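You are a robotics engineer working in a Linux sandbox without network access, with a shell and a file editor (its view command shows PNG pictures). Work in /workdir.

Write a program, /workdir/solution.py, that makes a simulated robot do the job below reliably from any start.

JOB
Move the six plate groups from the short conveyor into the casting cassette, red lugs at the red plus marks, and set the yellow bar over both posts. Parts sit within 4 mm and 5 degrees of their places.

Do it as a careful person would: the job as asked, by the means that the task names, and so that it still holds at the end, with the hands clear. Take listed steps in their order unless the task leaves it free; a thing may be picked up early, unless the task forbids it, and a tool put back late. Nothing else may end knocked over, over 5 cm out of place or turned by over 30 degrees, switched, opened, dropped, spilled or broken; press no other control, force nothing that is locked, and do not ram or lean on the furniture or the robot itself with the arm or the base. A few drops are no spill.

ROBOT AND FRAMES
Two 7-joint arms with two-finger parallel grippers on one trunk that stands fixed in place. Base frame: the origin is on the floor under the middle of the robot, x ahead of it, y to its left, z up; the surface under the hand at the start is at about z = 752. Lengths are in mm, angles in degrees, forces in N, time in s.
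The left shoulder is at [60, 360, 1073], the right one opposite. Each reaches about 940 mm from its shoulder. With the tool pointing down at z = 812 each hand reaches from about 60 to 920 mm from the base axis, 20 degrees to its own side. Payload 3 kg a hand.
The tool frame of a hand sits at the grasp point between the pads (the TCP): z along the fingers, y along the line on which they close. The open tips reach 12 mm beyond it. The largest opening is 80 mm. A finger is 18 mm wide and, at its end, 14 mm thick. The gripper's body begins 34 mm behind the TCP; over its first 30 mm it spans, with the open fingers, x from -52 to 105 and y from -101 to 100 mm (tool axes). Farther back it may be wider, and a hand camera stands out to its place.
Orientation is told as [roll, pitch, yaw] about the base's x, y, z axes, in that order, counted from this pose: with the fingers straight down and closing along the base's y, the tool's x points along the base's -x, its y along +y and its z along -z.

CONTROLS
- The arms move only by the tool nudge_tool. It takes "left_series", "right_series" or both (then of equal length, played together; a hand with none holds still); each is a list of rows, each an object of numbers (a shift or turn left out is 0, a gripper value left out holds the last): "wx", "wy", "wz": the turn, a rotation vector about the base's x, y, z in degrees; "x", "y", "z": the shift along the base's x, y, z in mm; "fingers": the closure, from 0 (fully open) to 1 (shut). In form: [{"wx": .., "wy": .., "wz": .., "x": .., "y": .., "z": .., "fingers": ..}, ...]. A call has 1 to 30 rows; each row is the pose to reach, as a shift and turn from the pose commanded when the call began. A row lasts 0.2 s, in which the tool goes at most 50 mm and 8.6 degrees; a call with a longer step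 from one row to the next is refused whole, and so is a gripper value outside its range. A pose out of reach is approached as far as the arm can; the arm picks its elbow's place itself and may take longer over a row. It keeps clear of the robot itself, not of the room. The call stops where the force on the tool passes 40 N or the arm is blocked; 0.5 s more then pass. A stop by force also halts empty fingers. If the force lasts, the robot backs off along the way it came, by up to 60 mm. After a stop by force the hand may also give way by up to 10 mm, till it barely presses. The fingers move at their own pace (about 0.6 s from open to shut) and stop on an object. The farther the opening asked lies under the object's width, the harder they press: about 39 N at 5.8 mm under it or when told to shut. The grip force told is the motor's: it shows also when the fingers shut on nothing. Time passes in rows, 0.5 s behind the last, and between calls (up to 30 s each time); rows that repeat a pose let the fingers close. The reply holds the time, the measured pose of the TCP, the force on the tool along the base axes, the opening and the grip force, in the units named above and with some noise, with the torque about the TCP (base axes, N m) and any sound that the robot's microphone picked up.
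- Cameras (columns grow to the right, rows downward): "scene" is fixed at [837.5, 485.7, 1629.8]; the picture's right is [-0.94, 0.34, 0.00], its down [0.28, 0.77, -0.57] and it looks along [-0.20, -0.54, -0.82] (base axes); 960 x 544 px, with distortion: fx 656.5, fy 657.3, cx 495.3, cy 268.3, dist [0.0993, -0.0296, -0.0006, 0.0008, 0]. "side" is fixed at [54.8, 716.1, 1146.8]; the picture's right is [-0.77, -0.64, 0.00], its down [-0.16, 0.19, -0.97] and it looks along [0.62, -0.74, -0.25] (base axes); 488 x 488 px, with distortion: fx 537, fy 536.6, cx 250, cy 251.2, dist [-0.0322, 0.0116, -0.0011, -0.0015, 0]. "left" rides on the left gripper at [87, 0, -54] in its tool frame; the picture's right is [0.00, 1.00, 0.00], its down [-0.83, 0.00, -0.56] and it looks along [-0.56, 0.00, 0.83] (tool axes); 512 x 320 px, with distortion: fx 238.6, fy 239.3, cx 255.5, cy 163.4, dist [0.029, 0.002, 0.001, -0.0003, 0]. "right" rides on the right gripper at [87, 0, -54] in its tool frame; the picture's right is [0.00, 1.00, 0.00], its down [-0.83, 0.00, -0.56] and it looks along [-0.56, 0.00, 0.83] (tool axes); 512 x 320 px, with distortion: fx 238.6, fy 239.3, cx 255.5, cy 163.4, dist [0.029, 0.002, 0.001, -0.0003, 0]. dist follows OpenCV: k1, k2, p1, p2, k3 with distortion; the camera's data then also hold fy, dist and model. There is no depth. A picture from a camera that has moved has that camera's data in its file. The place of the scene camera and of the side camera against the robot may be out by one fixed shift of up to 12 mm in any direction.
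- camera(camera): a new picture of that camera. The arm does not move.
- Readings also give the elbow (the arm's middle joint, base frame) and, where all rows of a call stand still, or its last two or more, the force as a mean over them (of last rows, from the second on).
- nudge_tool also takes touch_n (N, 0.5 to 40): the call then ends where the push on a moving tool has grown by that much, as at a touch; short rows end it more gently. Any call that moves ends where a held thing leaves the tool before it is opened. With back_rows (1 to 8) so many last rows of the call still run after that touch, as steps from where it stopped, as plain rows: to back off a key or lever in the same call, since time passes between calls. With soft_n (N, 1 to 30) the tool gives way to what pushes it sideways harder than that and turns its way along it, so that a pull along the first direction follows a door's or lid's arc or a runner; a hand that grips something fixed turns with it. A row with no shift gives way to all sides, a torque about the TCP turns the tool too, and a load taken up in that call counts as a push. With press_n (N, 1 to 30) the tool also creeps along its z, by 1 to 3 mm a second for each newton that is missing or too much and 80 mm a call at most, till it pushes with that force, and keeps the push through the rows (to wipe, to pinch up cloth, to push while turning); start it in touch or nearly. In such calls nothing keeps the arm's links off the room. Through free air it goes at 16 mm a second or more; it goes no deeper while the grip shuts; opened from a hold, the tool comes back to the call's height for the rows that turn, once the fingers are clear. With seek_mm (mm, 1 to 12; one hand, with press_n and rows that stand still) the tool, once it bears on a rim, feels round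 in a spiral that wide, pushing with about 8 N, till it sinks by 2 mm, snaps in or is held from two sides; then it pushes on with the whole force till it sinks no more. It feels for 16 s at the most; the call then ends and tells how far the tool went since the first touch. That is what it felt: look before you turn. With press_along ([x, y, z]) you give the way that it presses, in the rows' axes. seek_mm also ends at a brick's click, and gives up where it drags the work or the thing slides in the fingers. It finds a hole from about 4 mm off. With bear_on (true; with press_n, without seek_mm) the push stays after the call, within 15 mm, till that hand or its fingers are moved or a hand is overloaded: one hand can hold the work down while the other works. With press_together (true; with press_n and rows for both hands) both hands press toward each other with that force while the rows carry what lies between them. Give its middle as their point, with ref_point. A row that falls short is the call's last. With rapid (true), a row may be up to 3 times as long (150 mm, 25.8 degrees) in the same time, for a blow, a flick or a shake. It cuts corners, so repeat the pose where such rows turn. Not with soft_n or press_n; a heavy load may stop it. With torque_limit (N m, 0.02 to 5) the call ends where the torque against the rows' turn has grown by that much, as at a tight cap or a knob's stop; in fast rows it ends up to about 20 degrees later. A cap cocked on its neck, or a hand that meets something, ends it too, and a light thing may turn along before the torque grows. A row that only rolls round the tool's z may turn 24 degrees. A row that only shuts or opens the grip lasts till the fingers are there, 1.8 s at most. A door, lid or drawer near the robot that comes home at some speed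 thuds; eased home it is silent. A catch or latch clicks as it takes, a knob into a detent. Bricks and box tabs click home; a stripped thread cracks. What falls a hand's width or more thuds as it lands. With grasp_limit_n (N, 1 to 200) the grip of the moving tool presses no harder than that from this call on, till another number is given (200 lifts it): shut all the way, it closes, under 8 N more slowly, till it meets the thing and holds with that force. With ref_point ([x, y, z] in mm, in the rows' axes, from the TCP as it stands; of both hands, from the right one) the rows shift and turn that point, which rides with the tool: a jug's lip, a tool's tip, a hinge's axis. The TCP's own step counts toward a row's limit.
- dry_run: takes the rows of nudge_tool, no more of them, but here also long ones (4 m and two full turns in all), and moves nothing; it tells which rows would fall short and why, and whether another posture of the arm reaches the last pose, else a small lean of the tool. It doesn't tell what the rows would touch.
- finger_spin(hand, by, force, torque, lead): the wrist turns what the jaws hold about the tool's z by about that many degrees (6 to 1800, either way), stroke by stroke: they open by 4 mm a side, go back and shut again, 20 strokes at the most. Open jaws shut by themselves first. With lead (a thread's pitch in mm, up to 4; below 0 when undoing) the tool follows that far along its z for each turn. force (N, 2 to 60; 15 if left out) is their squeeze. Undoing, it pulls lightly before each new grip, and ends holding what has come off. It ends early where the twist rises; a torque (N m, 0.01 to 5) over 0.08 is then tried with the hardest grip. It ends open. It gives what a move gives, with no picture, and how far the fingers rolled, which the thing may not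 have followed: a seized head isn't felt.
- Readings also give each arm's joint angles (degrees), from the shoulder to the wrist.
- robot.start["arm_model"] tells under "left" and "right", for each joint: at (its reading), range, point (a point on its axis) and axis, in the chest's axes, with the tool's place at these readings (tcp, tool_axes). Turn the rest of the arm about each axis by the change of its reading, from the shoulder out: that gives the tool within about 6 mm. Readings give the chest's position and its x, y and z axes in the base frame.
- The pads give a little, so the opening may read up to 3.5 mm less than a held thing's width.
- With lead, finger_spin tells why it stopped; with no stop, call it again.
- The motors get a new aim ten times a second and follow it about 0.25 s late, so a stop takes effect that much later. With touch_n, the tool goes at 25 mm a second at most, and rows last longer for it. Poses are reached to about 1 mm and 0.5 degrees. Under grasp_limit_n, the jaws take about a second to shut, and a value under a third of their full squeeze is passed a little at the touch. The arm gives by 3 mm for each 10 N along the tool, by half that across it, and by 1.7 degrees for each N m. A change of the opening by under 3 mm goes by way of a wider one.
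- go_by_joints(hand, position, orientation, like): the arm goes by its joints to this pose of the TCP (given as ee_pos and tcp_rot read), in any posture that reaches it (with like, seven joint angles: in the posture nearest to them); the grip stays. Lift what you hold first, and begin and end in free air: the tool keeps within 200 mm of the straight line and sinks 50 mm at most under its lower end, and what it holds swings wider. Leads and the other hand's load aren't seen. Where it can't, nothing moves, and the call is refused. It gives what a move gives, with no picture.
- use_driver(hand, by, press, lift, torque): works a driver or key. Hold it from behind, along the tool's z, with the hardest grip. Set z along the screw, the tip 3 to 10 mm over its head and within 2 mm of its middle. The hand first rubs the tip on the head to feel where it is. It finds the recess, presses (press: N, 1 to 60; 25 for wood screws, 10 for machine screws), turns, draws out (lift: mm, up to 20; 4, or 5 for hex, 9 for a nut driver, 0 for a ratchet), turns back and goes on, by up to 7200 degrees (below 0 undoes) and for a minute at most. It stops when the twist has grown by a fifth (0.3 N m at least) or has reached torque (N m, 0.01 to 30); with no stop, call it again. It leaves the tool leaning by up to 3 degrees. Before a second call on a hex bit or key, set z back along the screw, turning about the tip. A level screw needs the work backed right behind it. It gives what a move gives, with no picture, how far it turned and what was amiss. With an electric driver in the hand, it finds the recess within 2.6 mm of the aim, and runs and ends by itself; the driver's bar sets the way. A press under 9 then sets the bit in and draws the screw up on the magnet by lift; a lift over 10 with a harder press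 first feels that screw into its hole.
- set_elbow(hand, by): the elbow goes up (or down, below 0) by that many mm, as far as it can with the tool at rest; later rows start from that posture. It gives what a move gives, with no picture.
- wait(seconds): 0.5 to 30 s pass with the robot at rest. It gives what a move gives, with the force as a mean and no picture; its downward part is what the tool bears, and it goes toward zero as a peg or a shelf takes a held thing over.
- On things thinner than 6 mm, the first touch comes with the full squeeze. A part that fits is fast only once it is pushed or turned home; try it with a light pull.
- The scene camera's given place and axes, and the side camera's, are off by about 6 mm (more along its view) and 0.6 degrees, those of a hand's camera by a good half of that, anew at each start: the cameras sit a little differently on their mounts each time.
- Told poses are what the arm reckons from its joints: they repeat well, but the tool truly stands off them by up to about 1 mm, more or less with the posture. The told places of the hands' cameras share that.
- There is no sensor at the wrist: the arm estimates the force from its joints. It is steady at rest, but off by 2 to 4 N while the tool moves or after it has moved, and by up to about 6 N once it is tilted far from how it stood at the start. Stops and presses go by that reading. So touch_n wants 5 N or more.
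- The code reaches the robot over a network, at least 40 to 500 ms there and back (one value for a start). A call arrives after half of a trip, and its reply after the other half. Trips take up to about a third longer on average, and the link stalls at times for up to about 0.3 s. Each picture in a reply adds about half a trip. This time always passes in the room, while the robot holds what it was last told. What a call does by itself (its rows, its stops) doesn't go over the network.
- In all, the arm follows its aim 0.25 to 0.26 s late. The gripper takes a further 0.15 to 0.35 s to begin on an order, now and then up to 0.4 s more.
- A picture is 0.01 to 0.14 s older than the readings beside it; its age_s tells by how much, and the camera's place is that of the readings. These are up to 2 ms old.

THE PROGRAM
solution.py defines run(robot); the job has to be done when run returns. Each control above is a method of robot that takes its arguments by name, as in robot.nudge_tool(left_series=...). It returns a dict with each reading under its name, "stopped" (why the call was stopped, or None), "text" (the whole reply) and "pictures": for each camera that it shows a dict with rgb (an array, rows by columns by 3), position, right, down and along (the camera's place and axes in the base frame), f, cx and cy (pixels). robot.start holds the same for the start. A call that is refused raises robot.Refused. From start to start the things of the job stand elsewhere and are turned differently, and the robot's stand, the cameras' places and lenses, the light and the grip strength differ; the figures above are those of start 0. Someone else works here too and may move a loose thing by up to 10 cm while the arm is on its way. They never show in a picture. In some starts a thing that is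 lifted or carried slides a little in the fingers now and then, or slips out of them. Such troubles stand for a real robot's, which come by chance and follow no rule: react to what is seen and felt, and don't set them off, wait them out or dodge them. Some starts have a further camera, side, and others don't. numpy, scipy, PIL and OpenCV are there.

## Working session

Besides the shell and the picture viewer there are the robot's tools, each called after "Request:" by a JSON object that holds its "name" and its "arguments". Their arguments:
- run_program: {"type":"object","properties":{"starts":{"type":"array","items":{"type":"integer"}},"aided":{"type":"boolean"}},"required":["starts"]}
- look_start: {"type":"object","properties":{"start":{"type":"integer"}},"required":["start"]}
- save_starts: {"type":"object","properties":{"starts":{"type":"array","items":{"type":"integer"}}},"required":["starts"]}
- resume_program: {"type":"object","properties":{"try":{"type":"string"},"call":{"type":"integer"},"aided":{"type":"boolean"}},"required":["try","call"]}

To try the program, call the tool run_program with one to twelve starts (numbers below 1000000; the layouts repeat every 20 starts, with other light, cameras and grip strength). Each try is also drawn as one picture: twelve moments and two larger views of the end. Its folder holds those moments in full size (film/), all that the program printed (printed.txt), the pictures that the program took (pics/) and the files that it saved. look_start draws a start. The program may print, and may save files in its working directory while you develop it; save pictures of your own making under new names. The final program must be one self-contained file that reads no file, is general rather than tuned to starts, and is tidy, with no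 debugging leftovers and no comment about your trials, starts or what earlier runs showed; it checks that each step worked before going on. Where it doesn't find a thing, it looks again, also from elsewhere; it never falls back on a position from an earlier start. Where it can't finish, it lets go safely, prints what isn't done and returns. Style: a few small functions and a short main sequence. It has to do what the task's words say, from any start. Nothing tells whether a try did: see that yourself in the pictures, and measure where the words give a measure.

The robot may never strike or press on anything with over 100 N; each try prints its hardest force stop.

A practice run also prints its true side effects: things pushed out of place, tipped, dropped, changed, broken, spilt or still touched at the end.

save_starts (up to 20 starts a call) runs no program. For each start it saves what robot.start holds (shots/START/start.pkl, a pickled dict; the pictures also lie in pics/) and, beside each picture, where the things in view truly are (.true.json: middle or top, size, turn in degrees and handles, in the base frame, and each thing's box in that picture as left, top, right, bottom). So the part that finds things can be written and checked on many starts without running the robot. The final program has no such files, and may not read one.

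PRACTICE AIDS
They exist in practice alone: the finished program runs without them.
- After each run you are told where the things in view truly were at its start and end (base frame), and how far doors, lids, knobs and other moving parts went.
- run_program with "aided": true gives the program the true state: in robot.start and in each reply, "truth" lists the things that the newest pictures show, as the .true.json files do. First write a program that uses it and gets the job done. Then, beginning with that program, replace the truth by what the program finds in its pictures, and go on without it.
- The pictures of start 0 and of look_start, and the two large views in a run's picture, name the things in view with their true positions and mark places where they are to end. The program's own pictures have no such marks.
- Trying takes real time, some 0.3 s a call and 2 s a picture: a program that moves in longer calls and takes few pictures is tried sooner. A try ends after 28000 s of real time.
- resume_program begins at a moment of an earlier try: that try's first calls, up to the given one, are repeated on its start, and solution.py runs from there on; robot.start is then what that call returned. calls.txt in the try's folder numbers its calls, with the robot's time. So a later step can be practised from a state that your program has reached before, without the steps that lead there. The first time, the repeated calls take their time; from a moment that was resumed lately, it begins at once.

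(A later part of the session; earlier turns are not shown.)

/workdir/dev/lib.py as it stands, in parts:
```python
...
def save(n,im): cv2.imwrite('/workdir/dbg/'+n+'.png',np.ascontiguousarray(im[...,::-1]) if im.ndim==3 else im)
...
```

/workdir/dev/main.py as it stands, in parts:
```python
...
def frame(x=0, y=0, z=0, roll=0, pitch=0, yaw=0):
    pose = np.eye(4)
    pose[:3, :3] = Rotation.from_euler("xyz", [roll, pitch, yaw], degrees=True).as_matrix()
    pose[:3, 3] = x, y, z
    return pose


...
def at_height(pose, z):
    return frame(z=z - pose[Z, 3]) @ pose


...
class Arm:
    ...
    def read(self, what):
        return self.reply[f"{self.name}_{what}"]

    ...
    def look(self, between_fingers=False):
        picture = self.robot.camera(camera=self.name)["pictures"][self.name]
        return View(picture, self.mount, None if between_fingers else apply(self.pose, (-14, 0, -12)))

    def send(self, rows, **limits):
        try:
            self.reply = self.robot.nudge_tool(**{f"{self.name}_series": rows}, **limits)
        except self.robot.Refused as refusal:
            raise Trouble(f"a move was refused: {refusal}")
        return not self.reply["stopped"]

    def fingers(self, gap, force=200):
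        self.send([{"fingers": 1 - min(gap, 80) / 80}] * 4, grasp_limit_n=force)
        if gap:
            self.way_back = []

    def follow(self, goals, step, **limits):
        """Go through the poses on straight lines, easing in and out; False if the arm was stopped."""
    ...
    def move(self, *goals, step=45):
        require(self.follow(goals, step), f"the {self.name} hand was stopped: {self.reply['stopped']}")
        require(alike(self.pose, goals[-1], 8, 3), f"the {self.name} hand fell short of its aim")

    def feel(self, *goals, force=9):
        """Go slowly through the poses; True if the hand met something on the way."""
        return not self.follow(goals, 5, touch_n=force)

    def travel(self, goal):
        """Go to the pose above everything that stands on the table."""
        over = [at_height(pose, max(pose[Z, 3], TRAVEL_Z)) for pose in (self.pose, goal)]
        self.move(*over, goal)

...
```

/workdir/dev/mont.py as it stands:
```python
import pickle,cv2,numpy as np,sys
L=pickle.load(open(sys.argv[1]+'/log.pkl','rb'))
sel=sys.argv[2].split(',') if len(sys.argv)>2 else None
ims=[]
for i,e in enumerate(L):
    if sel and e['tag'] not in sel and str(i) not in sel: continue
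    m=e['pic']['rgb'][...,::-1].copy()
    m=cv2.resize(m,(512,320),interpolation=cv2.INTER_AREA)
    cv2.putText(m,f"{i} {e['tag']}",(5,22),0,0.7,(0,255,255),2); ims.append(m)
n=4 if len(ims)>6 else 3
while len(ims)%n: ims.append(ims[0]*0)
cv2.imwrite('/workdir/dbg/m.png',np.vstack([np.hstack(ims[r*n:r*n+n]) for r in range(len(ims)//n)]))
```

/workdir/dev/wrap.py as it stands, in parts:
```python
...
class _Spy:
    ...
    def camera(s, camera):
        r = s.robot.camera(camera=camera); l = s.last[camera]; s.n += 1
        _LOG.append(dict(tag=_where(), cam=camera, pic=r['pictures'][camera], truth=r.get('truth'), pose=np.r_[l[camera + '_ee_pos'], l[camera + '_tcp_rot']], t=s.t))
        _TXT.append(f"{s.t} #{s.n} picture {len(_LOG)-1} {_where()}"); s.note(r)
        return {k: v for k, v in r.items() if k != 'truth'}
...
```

```bash
cd /workdir && sed -n '/set_bar\/grip_bar/,$p' runs/026_start1099/trace.txt | grep -v "truth ('red" | sed 's/stopped in row \([0-9]*\) ([a-z]* hand): the force on the tool changed.*/TOUCH \1/; s/stopped in row \([0-9]*\) ([a-z]* hand): the held thing left.*/LEFTTOOL \1/' | cut -c1-200 | head -50
```

```text
428.0 #149 set_bar/grip_bar left n18 [400.5, 520.4, 1179.5] [0.1, 0.4, 0.1] F [0.1, -0.6, 0.0] gap 52.1 0.1  
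429.9 #150 set_bar/grip_bar right n4 [400.2, -519.5, 1180.2] [0.1, 0.2, -0.1] F [0.4, 0.6, 0.0] gap 44.1 0.1  
434.9 #151 set_bar/grip_bar right n22 [305.0, -19.5, 914.1] [0.1, 0.0, 89.6] F [-1.6, 1.4, 0.7] gap 44.1 0.1  
434.9 #152 picture 40 set_bar/grip_bar/confirm_bar
   fit set_bar/grip_bar/confirm_bar/fit yellow 0.92 centre [305.0, -21.2, 766.0] [0.0, 0.0, 89.4] moved [-1.3, 0.4, 0.0, 0.0, 0.0, -0.1]
437.6 #153 set_bar/grip_bar right n9 [305.2, -21.5, 813.9] [-0.4, -0.2, 89.1] F [-0.5, -0.4, -1.3] gap 44.1 0.1  
440.1 #154 set_bar/grip_bar right n9 [305.6, -21.4, 784.0] [0.1, 0.1, 89.5] F [0.6, 0.9, -0.1] gap 44.1 0.1  
442.1 #155 set_bar/grip_bar right n4 [305.6, -21.5, 784.0] [0.1, 0.1, 89.6] F [0.7, 0.0, -0.2] gap 17.8 41.9  
444.8 #156 set_bar right n24 [308.4, -22.4, 889.8] [0.1, 0.1, 89.5] F [-0.1, 0.3, 0.1] gap 0.0 32.8 LEFTTOOL 11
      truth ('hold', (352.0, -22.0, 752.0), -89.0, 97)
446.1 #157  right n3 [308.4, -22.2, 889.7] [0.1, 0.1, 89.5] F [0.5, 0.1, -0.1] gap 0.0 32.3  
448.7 #158  right n10 [308.2, -21.7, 1052.3] [0.1, 0.1, 89.5] F [-1.2, -0.9, -0.3] gap 0.0 32.4  
453.8 #159 set_bar right n22 [542.8, -260.3, 1172.2] [0.1, 7.9, 0.0] F [-0.9, 0.4, -1.1] gap 0.0 32.8  
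453.8 #160 picture 41 set_bar
457.0 #161 set_bar right n12 [473.6, -250.2, 1281.9] [-0.2, 9.9, -0.6] F [-1.7, 0.5, -1.2] gap 0.0 32.5  
457.0 #162 picture 42 set_bar
461.1 #163 set_bar right n16 [400.4, -519.5, 1179.9] [0.2, 0.4, 0.4] F [-2.0, 1.8, 0.3] gap 0.0 32.5  
465.4 #164 set_bar left n18 [544.5, 159.8, 1172.7] [-0.1, 7.7, -0.1] F [0.1, -0.6, -0.3] gap 52.1 0.1  
465.4 #165 picture 43 set_bar
468.6 #166 set_bar left n12 [475.1, 150.3, 1281.4] [0.2, 10.1, -0.4] F [1.1, 0.0, 0.4] gap 52.1 0.1  
468.6 #167 picture 44 set_bar
   fit set_bar/lies_on_posts/fit yellow 0.10 centre [475.7, -57.2, 904.7] [-3.8, -6.2, 89.8] moved [-4.4, -3.3, -9.1, -3.8, -6.2, 0.1]
   fit set_bar/find_bar/fit yellow 0.54 centre [343.3, -26.8, 762.7] [32.5, -0.7, 90.3] moved [31.4, 4.8, 0.7, 32.5, -0.7, 0.3]
   fit set_bar/find_bar/fit yellow 0.50 centre [344.3, -44.6, 770.4] [30.3, -3.9, 90.0] moved [38.9, 11.0, -67.0, 30.3, -3.9, -0.0]
   fit set_bar/find_bar/fit yellow 0.45 centre [358.4, -129.8, 873.1] [23.3, -1.8, 90.8] moved [21.1, 9.4, -46.8, 23.3, -1.8, -1.2]
472.6 #168  left n3 [475.1, 150.3, 1281.4] [0.2, 10.1, -0.4] F [1.0, 0.2, 0.0] gap 52.1 0.1  
474.1 #169  left n4 [475.1, 150.3, 1281.4] [0.2, 10.1, -0.4] F [0.7, 0.9, -0.2] gap 52.1 0.1  
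477.1 #170 set_bar left n12 [490.0, 109.3, 1172.2] [-0.3, 8.4, -0.4] F [-0.8, -0.3, 2.0] gap 52.1 0.0  
477.1 #171 picture 45 set_bar
480.4 #172 set_bar left n12 [420.0, 100.8, 1281.8] [0.1, 9.8, -0.2] F [0.9, -0.4, -1.0] gap 52.1 0.0  
480.4 #173 picture 46 set_bar
485.1 #174 set_bar left n19 [400.5, 519.8, 1179.7] [0.2, 0.3, 0.0] F [2.0, -1.5, -0.1] gap 52.1 0.1  
489.1 #175 set_bar right n17 [488.1, -210.4, 1172.0] [0.1, 7.7, -0.2] F [-0.3, 0.6, -0.1] gap 0.0 32.5  
489.1 #176 picture 47 set_bar
492.4 #177 set_bar right n12 [418.5, -199.4, 1282.1] [-0.2, 9.9, -0.3] F [-1.8, 0.5, -0.7] gap 0.0 33.0  
492.4 #178 picture 48 set_bar
   fit set_bar/lies_on_posts/fit yellow 0.25 centre [475.7, -44.2, 934.5] [2.0, 2.0, 88.8] moved [4.9, -0.6, 20.5, 2.0, 2.0, -1.0]
   fit set_bar/find_bar/fit yellow 0.51 centre [342.8, -49.6, 719.4] [27.9, -3.0, 90.6] moved [9.5, 3.6, -43.6, 27.9, -3.0, 0.6]
   fit set_bar/find_bar/fit yellow 0.48 centre [347.7, -59.8, 763.4] [21.3, -6.6, 90.9] moved [0.8, -4.0, -75.7, 21.3, -6.6, 0.9]
   fit set_bar/find_bar/fit yellow 0.49 centre [347.0, -80.5, 829.8] [17.2, -1.0, 91.2] moved [5.7, -1.1, -91.0, 17.2, -1.0, 1.2]
497.4 #179  right n3 [418.5, -199.4, 1282.1] [-0.2, 9.9, -0.3] F [-1.4, 1.1, -0.7] gap 0.0 32.1  
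498.9 #180  right n4 [418.5, -199.4, 1282.1] [-0.2, 9.9, -0.3] F [-1.7, 0.9, -0.7] gap 0.0 32.9  
502.1 #181 set_bar right n13 [533.9, -220.7, 1171.6] [0.1, 8.1, -0.3] F [-1.5, 1.2, -1.1] gap 0.0 32.2  
502.1 #182 picture 49 set_bar
505.4 #183 set_bar right n12 [463.8, -209.7, 1281.8] [-0.2, 10.1, -0.4] F [-0.4, 1.0, -0.1] gap 0.0 32.5  
505.4 #184 picture 50 set_bar
509.7 #185 set_bar right n17 [399.9, -520.0, 1180.5] [0.1, 0.1, 0.2] F [-1.6, 0.3, -1.0] gap 0.0 32.9  
514.2 #186 set_bar left n19 [534.1, 119.7, 1172.2] [-0.1, 7.8, -0.1] F [-0.6, -1.4, -0.2] gap 52.1 0.1  
514.2 #187 picture 51 set_bar
517.4 #188 set_bar left n12 [465.3, 110.4, 1282.5] [0.0, 9.7, -0.4] F [2.3, 0.1, 0.6] gap 52.1 0.1  
```

View /workdir/runs/026_start1099/film.png

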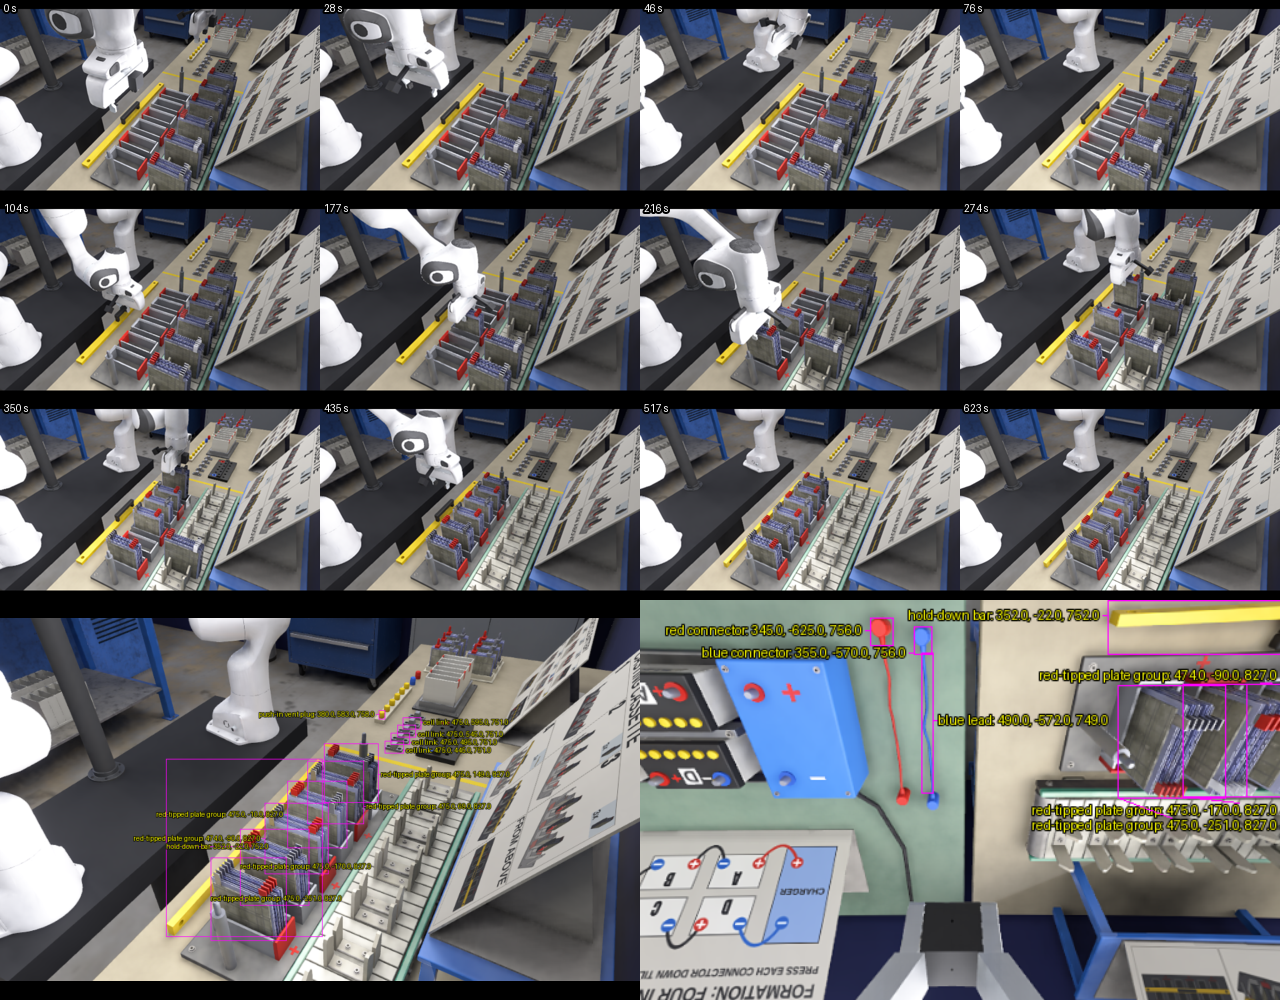

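```bash
cd /workdir && for d in runs/0*; do [ -f $d/trace.txt ] || continue; n=$(grep -c "held thing left" $d/trace.txt); b=$(grep -E "set_bar|make_room" $d/trace.txt | grep -c "held thing left"); echo -n "$(basename $d):$n/$b "; done; echo; for d in runs/0*; do [ -f $d/trace.txt ] || continue; if grep -E "set_bar|make_room" $d/trace.txt | grep -q "held thing left"; then echo == $d; grep -E -B2 -A8 "(set_bar|make_room).*held thing left" $d/trace.txt | grep -v "truth ('red"| grep -E "hold|left the" | cut -c1-150; fi; done
```

```text
008_start10:0/0 008_start11:1/0 008_start12:0/0 008_start4:1/0 008_start8:0/0 008_start9:1/0 009_start0:0/0 010_start11:1/0 010_start12:0/0 010_start4:3/0 010_start9:1/0 011_start11:0/0 011_start12:0/0 011_start2:2/1 011_start4:0/0 011_start5:0/0 011_start9:2/0 012_start11:1/1 012_start13:0/0 012_start14:0/0 012_start15:0/0 012_start16:0/0 012_start17:0/0 012_start18:1/0 012_start5:0/0 013_start19:0/0 013_start21:0/0 013_start23:0/0 013_start26:0/0 013_start27:0/0 013_start28:0/0 014_start0:0/0 014_start1:0/0 014_start3:1/0 015_start0:0/0 015_start1:0/0 015_start12:0/0 016_start1:5/0 017_start1:0/0 018_start10:0/0 018_start12:0/0 018_start2:2/1 018_start3:1/0 019_start10:0/0 019_start12:0/0 019_start4:1/0 026_start1047:0/0 026_start1052:0/0 026_start1092:0/0 026_start1096:0/0 026_start1099:1/1 026_start49:1/1 
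== runs/011_start2
      truth ('hold', (255.0, -78.0, 766.0), -90.0, 0)
487.3 #174 set_bar right n24 [254.9, -78.4, 885.1] [0.0, 0.0, 89.6] F [1.0, 1.2, -0.3] gap 0.0 19.5 stopped in row 10 (right hand): the held thing lef
      truth ('hold', (254.0, -78.0, 766.0), -91.0, 0)
== runs/012_start11
      truth ('hold', (255.0, -108.0, 766.0), -90.0, 0)
425.1 #158 set_bar right n24 [254.4, -108.0, 883.0] [0.2, 0.0, 89.4] F [-0.1, 1.8, -0.1] gap 0.0 25.1 stopped in row 9 (right hand): the held thing le
      truth ('hold', (261.0, -109.0, 766.0), -91.0, 0)
== runs/018_start2
      truth ('hold', (255.0, -79.0, 766.0), -90.0, 0)
599.9 #191 set_bar right n24 [327.3, -78.5, 969.5] [0.1, -0.2, 89.7] F [1.3, 0.1, 0.7] gap 0.0 21.1 stopped in row 17 (right hand): the held thing lef
      truth ('hold', (291.0, -78.0, 766.0), -90.0, 0)
== runs/026_start1099
444.8 #156 set_bar right n24 [308.4, -22.4, 889.8] [0.1, 0.1, 89.5] F [-0.1, 0.3, 0.1] gap 0.0 32.8 stopped in row 11 (right hand): the held thing lef
      truth ('hold', (352.0, -22.0, 752.0), -89.0, 97)
== runs/026_start49
      truth ('hold', (305.0, -39.0, 766.0), -90.0, 0)
629.1 #198 set_bar right n25 [339.9, -37.9, 926.0] [-0.2, -0.1, 89.4] F [0.2, -1.0, 0.7] gap 0.0 33.6 stopped in row 14 (right hand): the held thing l
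      truth ('hold', (518.0, -144.0, 14.0), -125.0, 91)
      truth ('hold', (518.0, -144.0, 14.0), -125.0, 90)
```

```bash
cd /workdir && python dev/mont.py runs/026_start1099 40,41,42,43,44,46,48,50 && cat dev/hook_back.py
```

```text
def _hook(s, h, w, kw):
    rows = kw[h + '_series']
    if 'touch_n' in kw or 'fingers' in rows[0]: return kw
    for name, when in ('seat_group', (3,)), ('thread_bar', (1,)):
        if w.endswith(name) and s.last[h][h + '_finger_force'] > 5:
            s.count[name] = s.count.get(name, 0) + 1
            if s.count[name] in when: s.count['fake'] = 1; _TXT.append('   FAKE STOP')
    if w == 'set_bar' and s.last[h][h + '_finger_force'] > 5 and s.count.get('thread_bar') and not s.count.get('dropped') and len(rows) > 14:
        s.count['dropped'] = 1
        rng = np.random.default_rng(int(abs(s.start['left_ee_pos'][0]) * 10))
        k = int(rng.integers(3, len(rows) - 3))
        rows = [dict(r) for r in rows[:k + 3]]; rows += [dict(rows[-1]) for _ in range(2)]
        rows[k]['fingers'] = 1 - 28 / 80; rows[k + 3]['fingers'] = 1
        _TXT.append(f'   DROP at {rows[k]}'); s.count['fake'] = 1
        return {h + '_series': rows[:30]}
    return kw
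```

View /workdir/dbg/m.png

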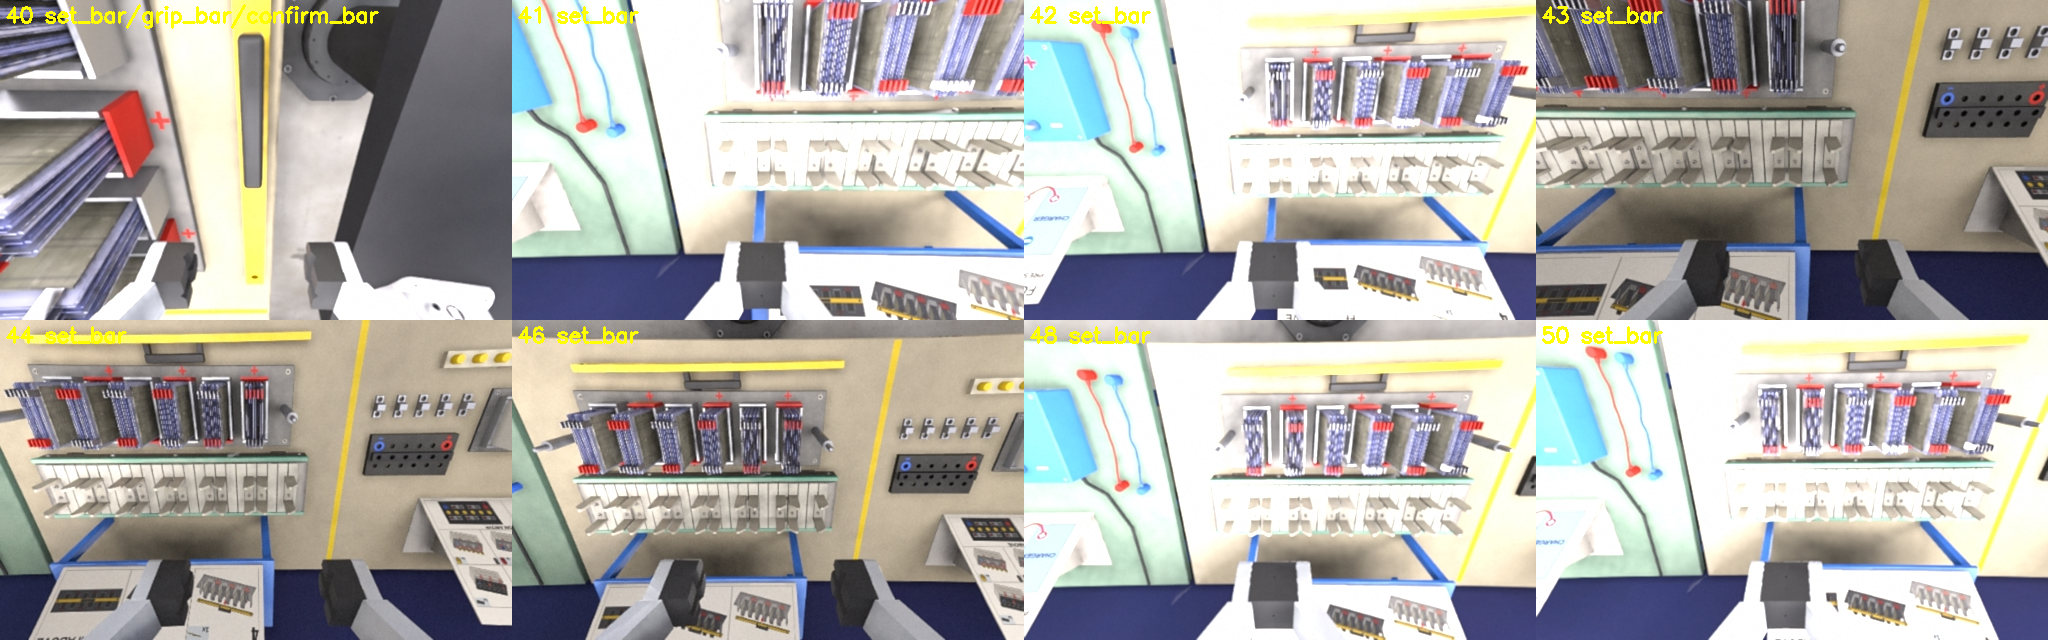

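```bash
cd /workdir && sed -n 150,158p runs/026_start1099/calls.txt; sed -n 194,199p runs/026_start49/calls.txt; grep -h " cal " runs/026_start1099/trace.txt runs/026_start49/trace.txt; cat runs/026_start1099/*.json 2>/dev/null | head; python - <<'E'
import json
for t in json.load(open('shots/1099/pics/000_scene.true.json'))['things'] if isinstance(json.load(open('shots/1099/pics/000_scene.true.json')),dict) else json.load(open('shots/1099/pics/000_scene.true.json')):
    if 'hold' in t['name'] : print(t)
E
```

```text
150 429.9 s nudge_tool
151 434.9 s nudge_tool
152 435.1 s camera
153 437.6 s nudge_tool
154 440.1 s nudge_tool
155 442.1 s nudge_tool
156 444.8 s nudge_tool
157 446.1 s nudge_tool
158 448.7 s nudge_tool
194 617.6 s camera
195 620.6 s nudge_tool
196 623.3 s nudge_tool
197 625.5 s nudge_tool
198 629.1 s nudge_tool
199 630.5 s nudge_tool
   cal [474.19, -49.95, 752.02, 0.0, 0.0, -0.23] [[-0.01, 0.02, 5.33, -0.37, 0.06, 0.35], [3.09, -1.53, 5.37, -0.09, -0.2, 0.26]]
   cal [475.6, -100.01, 752.05, 0.0, 0.0, -0.22] [[0.99, 2.81, -6.68, 0.16, -0.26, 0.48], [2.86, -2.43, -1.04, -0.31, -0.05, 0.25]]
{'name': 'hold-down bar', 'centre': [338.0, -23.0, 766.0], 'size': [580.0, 28.0, 52.0], 'yaw': -91.0, 'tilt': 0, 'foot_top_z': [740.0, 792.0], 'box': [244, 220, 492, 479]}
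```

```bash
cd /workdir && cat > dev/exp_drop.py <<'E'

FORCE = 18
def run(robot):
    arm = Arm(robot, "right")
    p = arm.pose
    cx, cy = (474.19, -49.95) if p[1, 3] > -30 else (475.6, -100.0)
    arm.fingers(0, FORCE)
    print(arm.read("finger_gap"), arm.read("finger_force"))
    route = [at_height(p, 886), frame(cx - 95, p[1, 3], 972, yaw=89.5), frame(cx, cy, 972, yaw=89.8)]
    print(arm.follow(route, 20), arm.reply["stopped"], arm.read("ee_pos"), arm.read("finger_gap"), arm.read("finger_force"))
    print({k: v for k, v in arm.reply.items() if "sound" in k or "hear" in k})
    arm.send([{"z": 0}] * 5)
    print([t for t in robot.camera(camera="scene")["truth"] if "hold" in t["name"]])
E
cat dev/main.py dev/exp_drop.py > solution.py
```

```text
(no output)
```

Request:
{"name": "resume_program", "arguments": {"try": "026_start1099", "call": 154, "aided": true}}

```text
start 1099: the program ran to its end; ended at 448 s after 4 calls; force stops 0; side effects: cas bar on the floor; picture: runs/027_start1099/film.png
truly, at the start (base frame, mm): red-tipped plate group middle [665.0, 200.0, 873.0], turned 0.0 degrees; red-tipped plate group middle [665.0, 100.0, 873.0], turned 0.0 degrees; red-tipped plate group middle [665.0, 0.0, 873.0], turned 0.0 degrees; red-tipped plate group middle [665.0, -100.0, 873.0], turned 0.0 degrees; red-tipped plate group middle [665.0, -200.0, 873.0], turned 0.0 degrees; red-tipped plate group middle [665.0, -300.0, 873.0], turned 0.0 degrees; hold-down bar middle [338.0, -23.0, 766.0], turned -91.0 degrees; cell link middle [475.0, 445.0, 751.0], turned 0.0 degrees; cell link middle [475.0, 495.0, 751.0], turned 0.0 degrees; leaflet middle [870.0, -47.0, 1073.0], turned -90.0 degrees; motorcycle battery cover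 middle [595.0, 545.0, 753.0], turned -90.0 degrees; cell link middle [475.0, 545.0, 751.0], turned 0.0 degrees
truly, at the end (base frame, mm): red-tipped plate group middle [475.0, 149.0, 827.0], turned 0.0 degrees; red-tipped plate group middle [475.0, 69.0, 827.0], turned 180.0 degrees; red-tipped plate group middle [475.0, -10.0, 827.0], turned 0.0 degrees; red-tipped plate group middle [474.0, -90.0, 827.0], turned 180.0 degrees; red-tipped plate group middle [475.0, -170.0, 827.0], turned 0.0 degrees; red-tipped plate group middle [475.0, -251.0, 827.0], turned 180.0 degrees; hold-down bar middle [384.0, -22.0, 12.0], turned -97.0 degrees; push-in vent plug middle [380.0, 583.0, 758.0], turned -90.0 degrees; cell link middle [475.0, 495.0, 751.0], turned 0.0 degrees; cell link middle [475.0, 545.0, 751.0], turned 0.0 degrees; cell link middle [475.0, 445.0, 751.0], turned 0.0 degrees; cell link middle [475.0, 595.0, 751.0], turned 0.0 degrees
17.8 16.5
False stopped in row 11 (right hand): the held thing left the tool; the commanded pose is now the measured one [308.6, -22.0, 890.0] 0.0 22.7
{'heard': 'thud'}
[{'name': 'hold-down bar', 'centre': [384.0, -22.0, 12.0], 'size': [580.0, 28.0, 52.0], 'yaw': -97.0, 'tilt': 97, 'foot_top_z': [-5.0, 30.0]}]
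```

Request:
{"name": "resume_program", "arguments": {"try": "026_start49", "call": 196, "aided": true}}

```text
start 49: the program ran to its end; ended at 633 s after 4 calls; force stops 1, the hardest at 40 N; side effects: none; picture: runs/028_start49/film.png
truly, at the start (base frame, mm): red-tipped plate group middle [665.0, 150.0, 873.0], turned 0.0 degrees; red-tipped plate group middle [668.0, 50.0, 873.0], turned 3.0 degrees; red-tipped plate group middle [665.0, -50.0, 873.0], turned 0.0 degrees; red-tipped plate group middle [665.0, -150.0, 873.0], turned 0.0 degrees; red-tipped plate group middle [665.0, -250.0, 873.0], turned 0.0 degrees; red-tipped plate group middle [665.0, -350.0, 873.0], turned 0.0 degrees; hold-down bar middle [345.0, -39.0, 766.0], turned -89.0 degrees; leaflet middle [876.0, -100.0, 1073.0], turned -90.0 degrees
truly, at the end (base frame, mm): red-tipped plate group middle [476.0, 101.0, 827.0], turned 0.0 degrees; red-tipped plate group middle [476.0, 20.0, 827.0], turned 180.0 degrees; red-tipped plate group middle [475.0, -60.0, 827.0], turned 0.0 degrees; red-tipped plate group middle [475.0, -140.0, 827.0], turned -180.0 degrees; red-tipped plate group middle [476.0, -221.0, 827.0], turned 0.0 degrees; red-tipped plate group middle [474.0, -301.0, 827.0], turned 180.0 degrees; hold-down bar middle [361.0, -39.0, 758.0], turned -89.0 degrees; push-in vent plug middle [380.0, 533.0, 758.0], turned -90.0 degrees; cell link middle [475.0, 495.0, 751.0], turned 0.0 degrees; cell link middle [475.0, 545.0, 751.0], turned 0.0 degrees; cell link middle [475.0, 445.0, 751.0], turned 0.0 degrees; cell link middle [475.0, 595.0, 751.0], turned 0.0 degrees
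17.9 17.0
False stopped in row 14 (right hand): the held thing left the tool; the commanded pose is now the measured one [339.8, -38.2, 926.0] 0.0 15.3
{}
[{'name': 'hold-down bar', 'centre': [361.0, -39.0, 758.0], 'size': [580.0, 28.0, 52.0], 'yaw': -89.0, 'tilt': 81, 'foot_top_z': [740.0, 776.0]}]
```

```bash
cd /workdir && cat > dev/exp_drop.py <<'E'

def run(robot):
    arm = Arm(robot, "right")
    p = arm.pose
    cx, cy = (474.19, -49.95) if p[1, 3] > -30 else (475.6, -100.0)
    arm.fingers(GAP, FORCE)
    arm.send([{"z": 0}] * 3)
    print(arm.read("finger_gap"), arm.read("finger_force"))
    route = [at_height(p, 886), frame(cx - 95, p[1, 3], 972, yaw=89.5), frame(cx, cy, 972, yaw=89.8)]
    print(arm.follow(route, 20), (arm.reply["stopped"] or "")[:60], arm.read("ee_pos"), arm.read("finger_gap"), arm.read("finger_force"))
    print({k: v for k, v in arm.reply.items() if "sound" in k or "hear" in k})
    arm.send([{"z": 0}] * 5)
    print([(t["centre"], t["yaw"], t["tilt"]) for t in robot.camera(camera="scene")["truth"] if "hold" in t["name"]])
E
(cat dev/main.py; echo "GAP, FORCE = 14.5, 200"; cat dev/exp_drop.py) > solution.py
```

```text
(no output)
```

Request:
{"name": "resume_program", "arguments": {"try": "026_start1099", "call": 154, "aided": true}}

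```text
start 1099: the program ran to its end; ended at 451 s after 5 calls; force stops 0; side effects: cas bar is still touched; picture: runs/029_start1099/film.png
truly, at the start (base frame, mm): red-tipped plate group middle [665.0, 200.0, 873.0], turned 0.0 degrees; red-tipped plate group middle [665.0, 100.0, 873.0], turned 0.0 degrees; red-tipped plate group middle [665.0, 0.0, 873.0], turned 0.0 degrees; red-tipped plate group middle [665.0, -100.0, 873.0], turned 0.0 degrees; red-tipped plate group middle [665.0, -200.0, 873.0], turned 0.0 degrees; red-tipped plate group middle [665.0, -300.0, 873.0], turned 0.0 degrees; hold-down bar middle [338.0, -23.0, 766.0], turned -91.0 degrees; cell link middle [475.0, 445.0, 751.0], turned 0.0 degrees; cell link middle [475.0, 495.0, 751.0], turned 0.0 degrees; leaflet middle [870.0, -47.0, 1073.0], turned -90.0 degrees; motorcycle battery cover middle [595.0, 545.0, 753.0], turned -90.0 degrees; cell link middle [475.0, 545.0, 751.0], turned 0.0 degrees
truly, at the end (base frame, mm): red-tipped plate group middle [475.0, 149.0, 827.0], turned 0.0 degrees; red-tipped plate group middle [475.0, 69.0, 827.0], turned 180.0 degrees; red-tipped plate group middle [475.0, -10.0, 827.0], turned 0.0 degrees; red-tipped plate group middle [474.0, -90.0, 827.0], turned 180.0 degrees; red-tipped plate group middle [475.0, -170.0, 827.0], turned 0.0 degrees; red-tipped plate group middle [475.0, -251.0, 827.0], turned 180.0 degrees; hold-down bar middle [475.0, -50.0, 954.0], turned -90.0 degrees; leaflet middle [870.0, -47.0, 1073.0], turned -90.0 degrees; push-in vent plug middle [380.0, 583.0, 758.0], turned -90.0 degrees; cell link middle [475.0, 495.0, 751.0], turned 0.0 degrees; cell link middle [475.0, 545.0, 751.0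], turned 0.0 degrees; cell link middle [475.0, 445.0, 751.0], turned 0.0 degrees; cell link middle [475.0, 595.0, 751.0], turned 0.0 degrees
17.8 16.6
True  [474.1, -50.0, 971.3] 17.8 16.1
{}
[([475.0, -50.0, 954.0], -90.0, 0)]
```

Request:
{"name": "resume_program", "arguments": {"try": "026_start49", "call": 196, "aided": true}}

```text
start 49: the program ran to its end; ended at 635 s after 5 calls; force stops 0; side effects: cas bar is still touched; picture: runs/030_start49/film.png
truly, at the start (base frame, mm): red-tipped plate group middle [665.0, 150.0, 873.0], turned 0.0 degrees; red-tipped plate group middle [668.0, 50.0, 873.0], turned 3.0 degrees; red-tipped plate group middle [665.0, -50.0, 873.0], turned 0.0 degrees; red-tipped plate group middle [665.0, -150.0, 873.0], turned 0.0 degrees; red-tipped plate group middle [665.0, -250.0, 873.0], turned 0.0 degrees; red-tipped plate group middle [665.0, -350.0, 873.0], turned 0.0 degrees; hold-down bar middle [345.0, -39.0, 766.0], turned -89.0 degrees; leaflet middle [876.0, -100.0, 1073.0], turned -90.0 degrees
truly, at the end (base frame, mm): red-tipped plate group middle [476.0, 101.0, 827.0], turned 0.0 degrees; red-tipped plate group middle [476.0, 20.0, 827.0], turned 180.0 degrees; red-tipped plate group middle [475.0, -60.0, 827.0], turned 0.0 degrees; red-tipped plate group middle [475.0, -140.0, 827.0], turned -180.0 degrees; red-tipped plate group middle [476.0, -221.0, 827.0], turned 0.0 degrees; red-tipped plate group middle [474.0, -301.0, 827.0], turned 180.0 degrees; hold-down bar middle [475.0, -101.0, 954.0], turned -90.0 degrees; leaflet middle [876.0, -100.0, 1073.0], turned -90.0 degrees; push-in vent plug middle [380.0, 533.0, 758.0], turned -90.0 degrees; cell link middle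 [475.0, 495.0, 751.0], turned 0.0 degrees; cell link middle [475.0, 545.0, 751.0], turned 0.0 degrees; cell link middle [475.0, 445.0, 751.0], turned 0.0 degrees; cell link middle [475.0, 595.0, 751.0], turned 0.0 degrees
17.9 27.1
True  [475.6, -99.7, 972.3] 17.9 26.9
{}
[([475.0, -101.0, 954.0], -90.0, 0)]
```

```bash
cd /workdir && sed -i '/arm.send(\[{"z": 0}\] \* 3)/d' dev/exp_drop.py && (cat dev/main.py; echo "GAP, FORCE = 14.5, 200"; cat dev/exp_drop.py) > solution.py; grep -h -A6 "DROP at" runs/01[6-9]*/trace.txt | grep -E "DROP at|hold" | grep -B1 hold | cut -c1-170
```

```text
   DROP at {'x': 35.85573825956999, 'y': 0.12362827868857806, 'z': 145.06358652032998, 'wx': 0.0, 'wy': 0.0, 'wz': 0.0, 'fingers': 0.65}
      truth ('hold', (359.0, -18.0, 766.0), -90.0, 0)
   DROP at {'x': 0.0, 'y': 0.0, 'z': 50.84128147850481, 'wx': 0.0, 'wy': 0.0, 'wz': 0.0, 'fingers': 0.65}
      truth ('hold', (257.0, -79.0, 766.0), -91.0, 0)
   DROP at {'x': 0.0, 'y': 0.0, 'z': 101.38451332950297, 'wx': 0.0, 'wy': 0.0, 'wz': 0.0, 'fingers': 0.65}
      truth ('hold', (306.0, -140.0, 766.0), -90.0, 0)
   DROP at {'x': 36.78775538674665, 'y': 0.34256577725098225, 'z': 144.93559161197516, 'wx': 0.0, 'wy': 0.0, 'wz': 0.0, 'fingers': 0.65}
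      truth ('hold', (360.0, -17.0, 766.0), -90.0, 0)
   DROP at {'x': 153.91211370176677, 'y': 28.007664037950775, 'z': 188.01588224460988, 'wx': -0.08269009268853196, 'wy': 0.08397180999816856, 'wz': 0.31881846041446005, '
      truth ('hold', (576.0, -159.0, 901.0), -90.0, 90)
   DROP at {'x': 129.9202576503444, 'y': 13.98277796925558, 'z': 188.72634734835822, 'wx': -0.00042537764481144084, 'wy': -0.059998518893692177, 'wz': 0.18758208164496887
      truth ('hold', (487.0, -159.0, 929.0), -90.0, 0)
```

Request:
{"name": "resume_program", "arguments": {"try": "026_start1099", "call": 154, "aided": true}}

```text
start 1099: the program ran to its end; ended at 449 s after 4 calls; force stops 0; side effects: cas bar is still touched; picture: runs/031_start1099/film.png
truly, at the start (base frame, mm): red-tipped plate group middle [665.0, 200.0, 873.0], turned 0.0 degrees; red-tipped plate group middle [665.0, 100.0, 873.0], turned 0.0 degrees; red-tipped plate group middle [665.0, 0.0, 873.0], turned 0.0 degrees; red-tipped plate group middle [665.0, -100.0, 873.0], turned 0.0 degrees; red-tipped plate group middle [665.0, -200.0, 873.0], turned 0.0 degrees; red-tipped plate group middle [665.0, -300.0, 873.0], turned 0.0 degrees; hold-down bar middle [338.0, -23.0, 766.0], turned -91.0 degrees; cell link middle [475.0, 445.0, 751.0], turned 0.0 degrees; cell link middle [475.0, 495.0, 751.0], turned 0.0 degrees; leaflet middle [870.0, -47.0, 1073.0], turned -90.0 degrees; motorcycle battery cover middle [595.0, 545.0, 753.0], turned -90.0 degrees; cell link middle [475.0, 545.0, 751.0], turned 0.0 degrees
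truly, at the end (base frame, mm): red-tipped plate group middle [475.0, 149.0, 827.0], turned 0.0 degrees; red-tipped plate group middle [475.0, 69.0, 827.0], turned 180.0 degrees; red-tipped plate group middle [475.0, -10.0, 827.0], turned 0.0 degrees; red-tipped plate group middle [474.0, -90.0, 827.0], turned 180.0 degrees; red-tipped plate group middle [475.0, -170.0, 827.0], turned 0.0 degrees; red-tipped plate group middle [475.0, -251.0, 827.0], turned 180.0 degrees; hold-down bar middle [474.0, -50.0, 954.0], turned -90.0 degrees; leaflet middle [870.0, -47.0, 1073.0], turned -90.0 degrees; push-in vent plug middle [380.0, 583.0, 758.0], turned -90.0 degrees; cell link middle [475.0, 495.0, 751.0], turned 0.0 degrees; cell link middle [475.0, 545.0, 751.0], turned 0.0 degrees; cell link middle [475.0, 445.0, 751.0], turned 0.0 degrees; cell link middle [475.0, 595.0, 751.0], turned 0.0 degrees
17.8 16.9
True  [473.9, -50.1, 971.9] 17.8 16.8
{}
[([474.0, -50.0, 954.0], -90.0, 0)]
```

Request:
{"name": "resume_program", "arguments": {"try": "026_start49", "call": 196, "aided": true}}

```text
start 49: the program ran to its end; ended at 634 s after 4 calls; force stops 0; side effects: cas bar is still touched; picture: runs/032_start49/film.png
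truly, at the start (base frame, mm): red-tipped plate group middle [665.0, 150.0, 873.0], turned 0.0 degrees; red-tipped plate group middle [668.0, 50.0, 873.0], turned 3.0 degrees; red-tipped plate group middle [665.0, -50.0, 873.0], turned 0.0 degrees; red-tipped plate group middle [665.0, -150.0, 873.0], turned 0.0 degrees; red-tipped plate group middle [665.0, -250.0, 873.0], turned 0.0 degrees; red-tipped plate group middle [665.0, -350.0, 873.0], turned 0.0 degrees; hold-down bar middle [345.0, -39.0, 766.0], turned -89.0 degrees; leaflet middle [876.0, -100.0, 1073.0], turned -90.0 degrees
truly, at the end (base frame, mm): red-tipped plate group middle [476.0, 101.0, 827.0], turned 0.0 degrees; red-tipped plate group middle [476.0, 20.0, 827.0], turned 180.0 degrees; red-tipped plate group middle [475.0, -60.0, 827.0], turned 0.0 degrees; red-tipped plate group middle [475.0, -140.0, 827.0], turned -180.0 degrees; red-tipped plate group middle [476.0, -221.0, 827.0], turned 0.0 degrees; red-tipped plate group middle [474.0, -301.0, 827.0], turned 180.0 degrees; hold-down bar middle [475.0, -101.0, 954.0], turned -91.0 degrees; leaflet middle [876.0, -100.0, 1073.0], turned -90.0 degrees; push-in vent plug middle [380.0, 533.0, 758.0], turned -90.0 degrees; cell link middle [475.0, 495.0, 751.0], turned 0.0 degrees; cell link middle [475.0, 545.0, 751.0], turned 0.0 degrees; cell link middle [475.0, 445.0, 751.0], turned 0.0 degrees; cell link middle [475.0, 595.0, 751.0], turned 0.0 degrees
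17.9 26.6
True  [475.6, -99.5, 972.0] 17.9 26.3
{}
[([475.0, -101.0, 954.0], -91.0, 0)]
```

```bash
cd /workdir && cat > dev/exp_tip.py <<'E'

def _bar(robot):
    return [(t["centre"], t["yaw"], t["tilt"]) for t in robot.camera(camera="scene")["truth"] if "hold" in t["name"]]
def run(robot):
    arm = Arm(robot, "right")
    (x, y, z), _, tilt = _bar(robot)[0]
    print(x, y, z, tilt)
    arm.fingers(0)
    top = x - 26 + 12 + 14 * np.sin(np.radians(tilt - 90))
    def hand(dx, dz): return frame(top + dx, y - 88, 740 + dz, pitch=-20) @ frame(9, 0, 12)
    arm.travel(hand(0, 150) @ frame(x=-30))
    np.save("a.npy", arm.look().pose)
    arm.move(hand(9, 50), step=20)
    print(arm.feel(hand(9, 21)), arm.read("ee_pos"), _bar(robot))
    for dx, dz in (0, 22), (-8, 23), (-16, 23), (-24, 21), (-30, 19):
        print(dx, arm.feel(hand(dx, dz)), arm.read("ee_pos"), arm.read("contact_force"), _bar(robot))
    arm.move(hand(-30, 150))
    print(_bar(robot))
E
cat dev/main.py dev/exp_tip.py > solution.py
```

```text
(no output)
```

Request:
{"name": "resume_program", "arguments": {"try": "026_start1099", "call": 158, "aided": true}}

```text
start 1099: the program crashed; ended at 459 s after 3 calls; force stops 1, the hardest at 40 N; side effects: cas bar is still touched; picture: runs/033_start1099/film.png
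truly, at the start (base frame, mm): red-tipped plate group middle [665.0, 200.0, 873.0], turned 0.0 degrees; red-tipped plate group middle [665.0, 100.0, 873.0], turned 0.0 degrees; red-tipped plate group middle [665.0, 0.0, 873.0], turned 0.0 degrees; red-tipped plate group middle [665.0, -100.0, 873.0], turned 0.0 degrees; red-tipped plate group middle [665.0, -200.0, 873.0], turned 0.0 degrees; red-tipped plate group middle [665.0, -300.0, 873.0], turned 0.0 degrees; hold-down bar middle [338.0, -23.0, 766.0], turned -91.0 degrees; cell link middle [475.0, 445.0, 751.0], turned 0.0 degrees; cell link middle [475.0, 495.0, 751.0], turned 0.0 degrees; leaflet middle [870.0, -47.0, 1073.0], turned -90.0 degrees; motorcycle battery cover middle [595.0, 545.0, 753.0], turned -90.0 degrees; cell link middle [475.0, 545.0, 751.0], turned 0.0 degrees
truly, at the end (base frame, mm): red-tipped plate group middle [475.0, 149.0, 827.0], turned 0.0 degrees; red-tipped plate group middle [475.0, 69.0, 827.0], turned 180.0 degrees; red-tipped plate group middle [475.0, -10.0, 827.0], turned 0.0 degrees; red-tipped plate group middle [474.0, -90.0, 827.0], turned 180.0 degrees; red-tipped plate group middle [475.0, -170.0, 827.0], turned 0.0 degrees; red-tipped plate group middle [475.0, -251.0, 827.0], turned 180.0 degrees; hold-down bar middle [429.0, -136.0, 913.0], turned -179.0 degrees; push-in vent plug middle [380.0, 583.0, 758.0], turned -90.0 degrees; cell link middle [475.0, 495.0, 751.0], turned 0.0 degrees; cell link middle [475.0, 545.0, 751.0], turned 0.0 degrees; cell link middle [475.0, 445.0, 751.0], turned 0.0 degrees; cell link middle [475.0, 595.0, 751.0], turned 0.0 degrees
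475.0 -50.0 1116.0 0
Traceback (most recent call last):
  File "solution.py", line 801, in run
    arm.travel(hand(0, 150) @ frame(x=-30))
    ~~~~~~~~~~^^^^^^^^^^^^^^^^^^^^^^^^^^^^^
  File "solution.py", line 428, in travel
    self.move(*over, goal)
    ~~~~~~~~~^^^^^^^^^^^^^
  File "solution.py", line 418, in move
    require(self.follow(goals, step), f"the {self.name} hand was stopped: {self.reply['stopped']}")
    ~~~~~~~^^^^^^^^^^^^^^^^^^^^^^^^^^^^^^^^^^^^^^^^^^^^^^^^^^^^^^^^^^^^^^^^^^^^^^^^^^^^^^^^^^^^^^^^
  File "solution.py", line 49, in require
    raise Trouble(complaint)
<run_path>.Trouble: the right hand was stopped: stopped in row 25 (right hand): the force on the tool passed its limit at 40 N (the readings are from after the stop); the commanded pose is now the measured one
```

```bash
cd /workdir && python - <<'E'
s=open('dev/exp_drop.py').read()
s=s.replace("    p = arm.pose\n","    arm.feel(at_height(arm.pose, 784), force=12)\n    p = arm.pose\n")
open('dev/exp_drop.py','w').write(s)
E
(cat dev/main.py; echo "GAP, FORCE = 14.5, 200"; cat dev/exp_drop.py) > solution.py
```

```text
(no output)
```

Request:
{"name": "resume_program", "arguments": {"try": "026_start1099", "call": 153, "aided": true}}

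```text
start 1099: the program ran to its end; ended at 447 s after 5 calls; force stops 0; side effects: none; picture: runs/034_start1099/film.png
truly, at the start (base frame, mm): red-tipped plate group middle [665.0, 200.0, 873.0], turned 0.0 degrees; red-tipped plate group middle [665.0, 100.0, 873.0], turned 0.0 degrees; red-tipped plate group middle [665.0, 0.0, 873.0], turned 0.0 degrees; red-tipped plate group middle [665.0, -100.0, 873.0], turned 0.0 degrees; red-tipped plate group middle [665.0, -200.0, 873.0], turned 0.0 degrees; red-tipped plate group middle [665.0, -300.0, 873.0], turned 0.0 degrees; hold-down bar middle [338.0, -23.0, 766.0], turned -91.0 degrees; cell link middle [475.0, 445.0, 751.0], turned 0.0 degrees; cell link middle [475.0, 495.0, 751.0], turned 0.0 degrees; leaflet middle [870.0, -47.0, 1073.0], turned -90.0 degrees; motorcycle battery cover middle [595.0, 545.0, 753.0], turned -90.0 degrees; cell link middle [475.0, 545.0, 751.0], turned 0.0 degrees
truly, at the end (base frame, mm): red-tipped plate group middle [475.0, 149.0, 827.0], turned 0.0 degrees; red-tipped plate group middle [475.0, 69.0, 827.0], turned 180.0 degrees; red-tipped plate group middle [475.0, -10.0, 827.0], turned 0.0 degrees; red-tipped plate group middle [474.0, -90.0, 827.0], turned 180.0 degrees; red-tipped plate group middle [475.0, -170.0, 827.0], turned 0.0 degrees; red-tipped plate group middle [475.0, -251.0, 827.0], turned 180.0 degrees; hold-down bar middle [354.0, -21.0, 754.0], turned -90.0 degrees; push-in vent plug middle [380.0, 583.0, 758.0], turned -90.0 degrees; cell link middle [475.0, 495.0, 751.0], turned 0.0 degrees; cell link middle [475.0, 545.0, 751.0], turned 0.0 degrees; cell link middle [475.0, 445.0, 751.0], turned 0.0 degrees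; cell link middle [475.0, 595.0, 751.0], turned 0.0 degrees
17.8 16.6
False stopped in row 11 (right hand): the held thing left the tool [308.1, -21.6, 890.2] 14.3 0.1
{}
[([354.0, -21.0, 754.0], -90.0, 90)]
```

Request:
{"name": "resume_program", "arguments": {"try": "026_start49", "call": 195, "aided": true}}

```text
start 49: the program ran to its end; ended at 632 s after 5 calls; force stops 1, the hardest at 40 N; side effects: cas bar on the floor; picture: runs/035_start49/film.png
truly, at the start (base frame, mm): red-tipped plate group middle [665.0, 150.0, 873.0], turned 0.0 degrees; red-tipped plate group middle [668.0, 50.0, 873.0], turned 3.0 degrees; red-tipped plate group middle [665.0, -50.0, 873.0], turned 0.0 degrees; red-tipped plate group middle [665.0, -150.0, 873.0], turned 0.0 degrees; red-tipped plate group middle [665.0, -250.0, 873.0], turned 0.0 degrees; red-tipped plate group middle [665.0, -350.0, 873.0], turned 0.0 degrees; hold-down bar middle [345.0, -39.0, 766.0], turned -89.0 degrees; leaflet middle [876.0, -100.0, 1073.0], turned -90.0 degrees
truly, at the end (base frame, mm): red-tipped plate group middle [476.0, 101.0, 827.0], turned 0.0 degrees; red-tipped plate group middle [476.0, 20.0, 827.0], turned 180.0 degrees; red-tipped plate group middle [475.0, -60.0, 827.0], turned 0.0 degrees; red-tipped plate group middle [475.0, -140.0, 827.0], turned -180.0 degrees; red-tipped plate group middle [476.0, -221.0, 827.0], turned 0.0 degrees; red-tipped plate group middle [474.0, -301.0, 827.0], turned 180.0 degrees; hold-down bar middle [348.0, -56.0, 12.0], turned -105.0 degrees; push-in vent plug middle [380.0, 533.0, 758.0], turned -90.0 degrees; cell link middle [475.0, 495.0, 751.0], turned 0.0 degrees; cell link middle [475.0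, 545.0, 751.0], turned 0.0 degrees; cell link middle [475.0, 445.0, 751.0], turned 0.0 degrees; cell link middle [475.0, 595.0, 751.0], turned 0.0 degrees
17.9 26.7
False stopped in row 14 (right hand): the held thing left the tool [340.2, -38.5, 926.1] 14.0 0.1
{'heard': 'thud, thud'}
[([348.0, -56.0, 12.0], -105.0, 97)]
```

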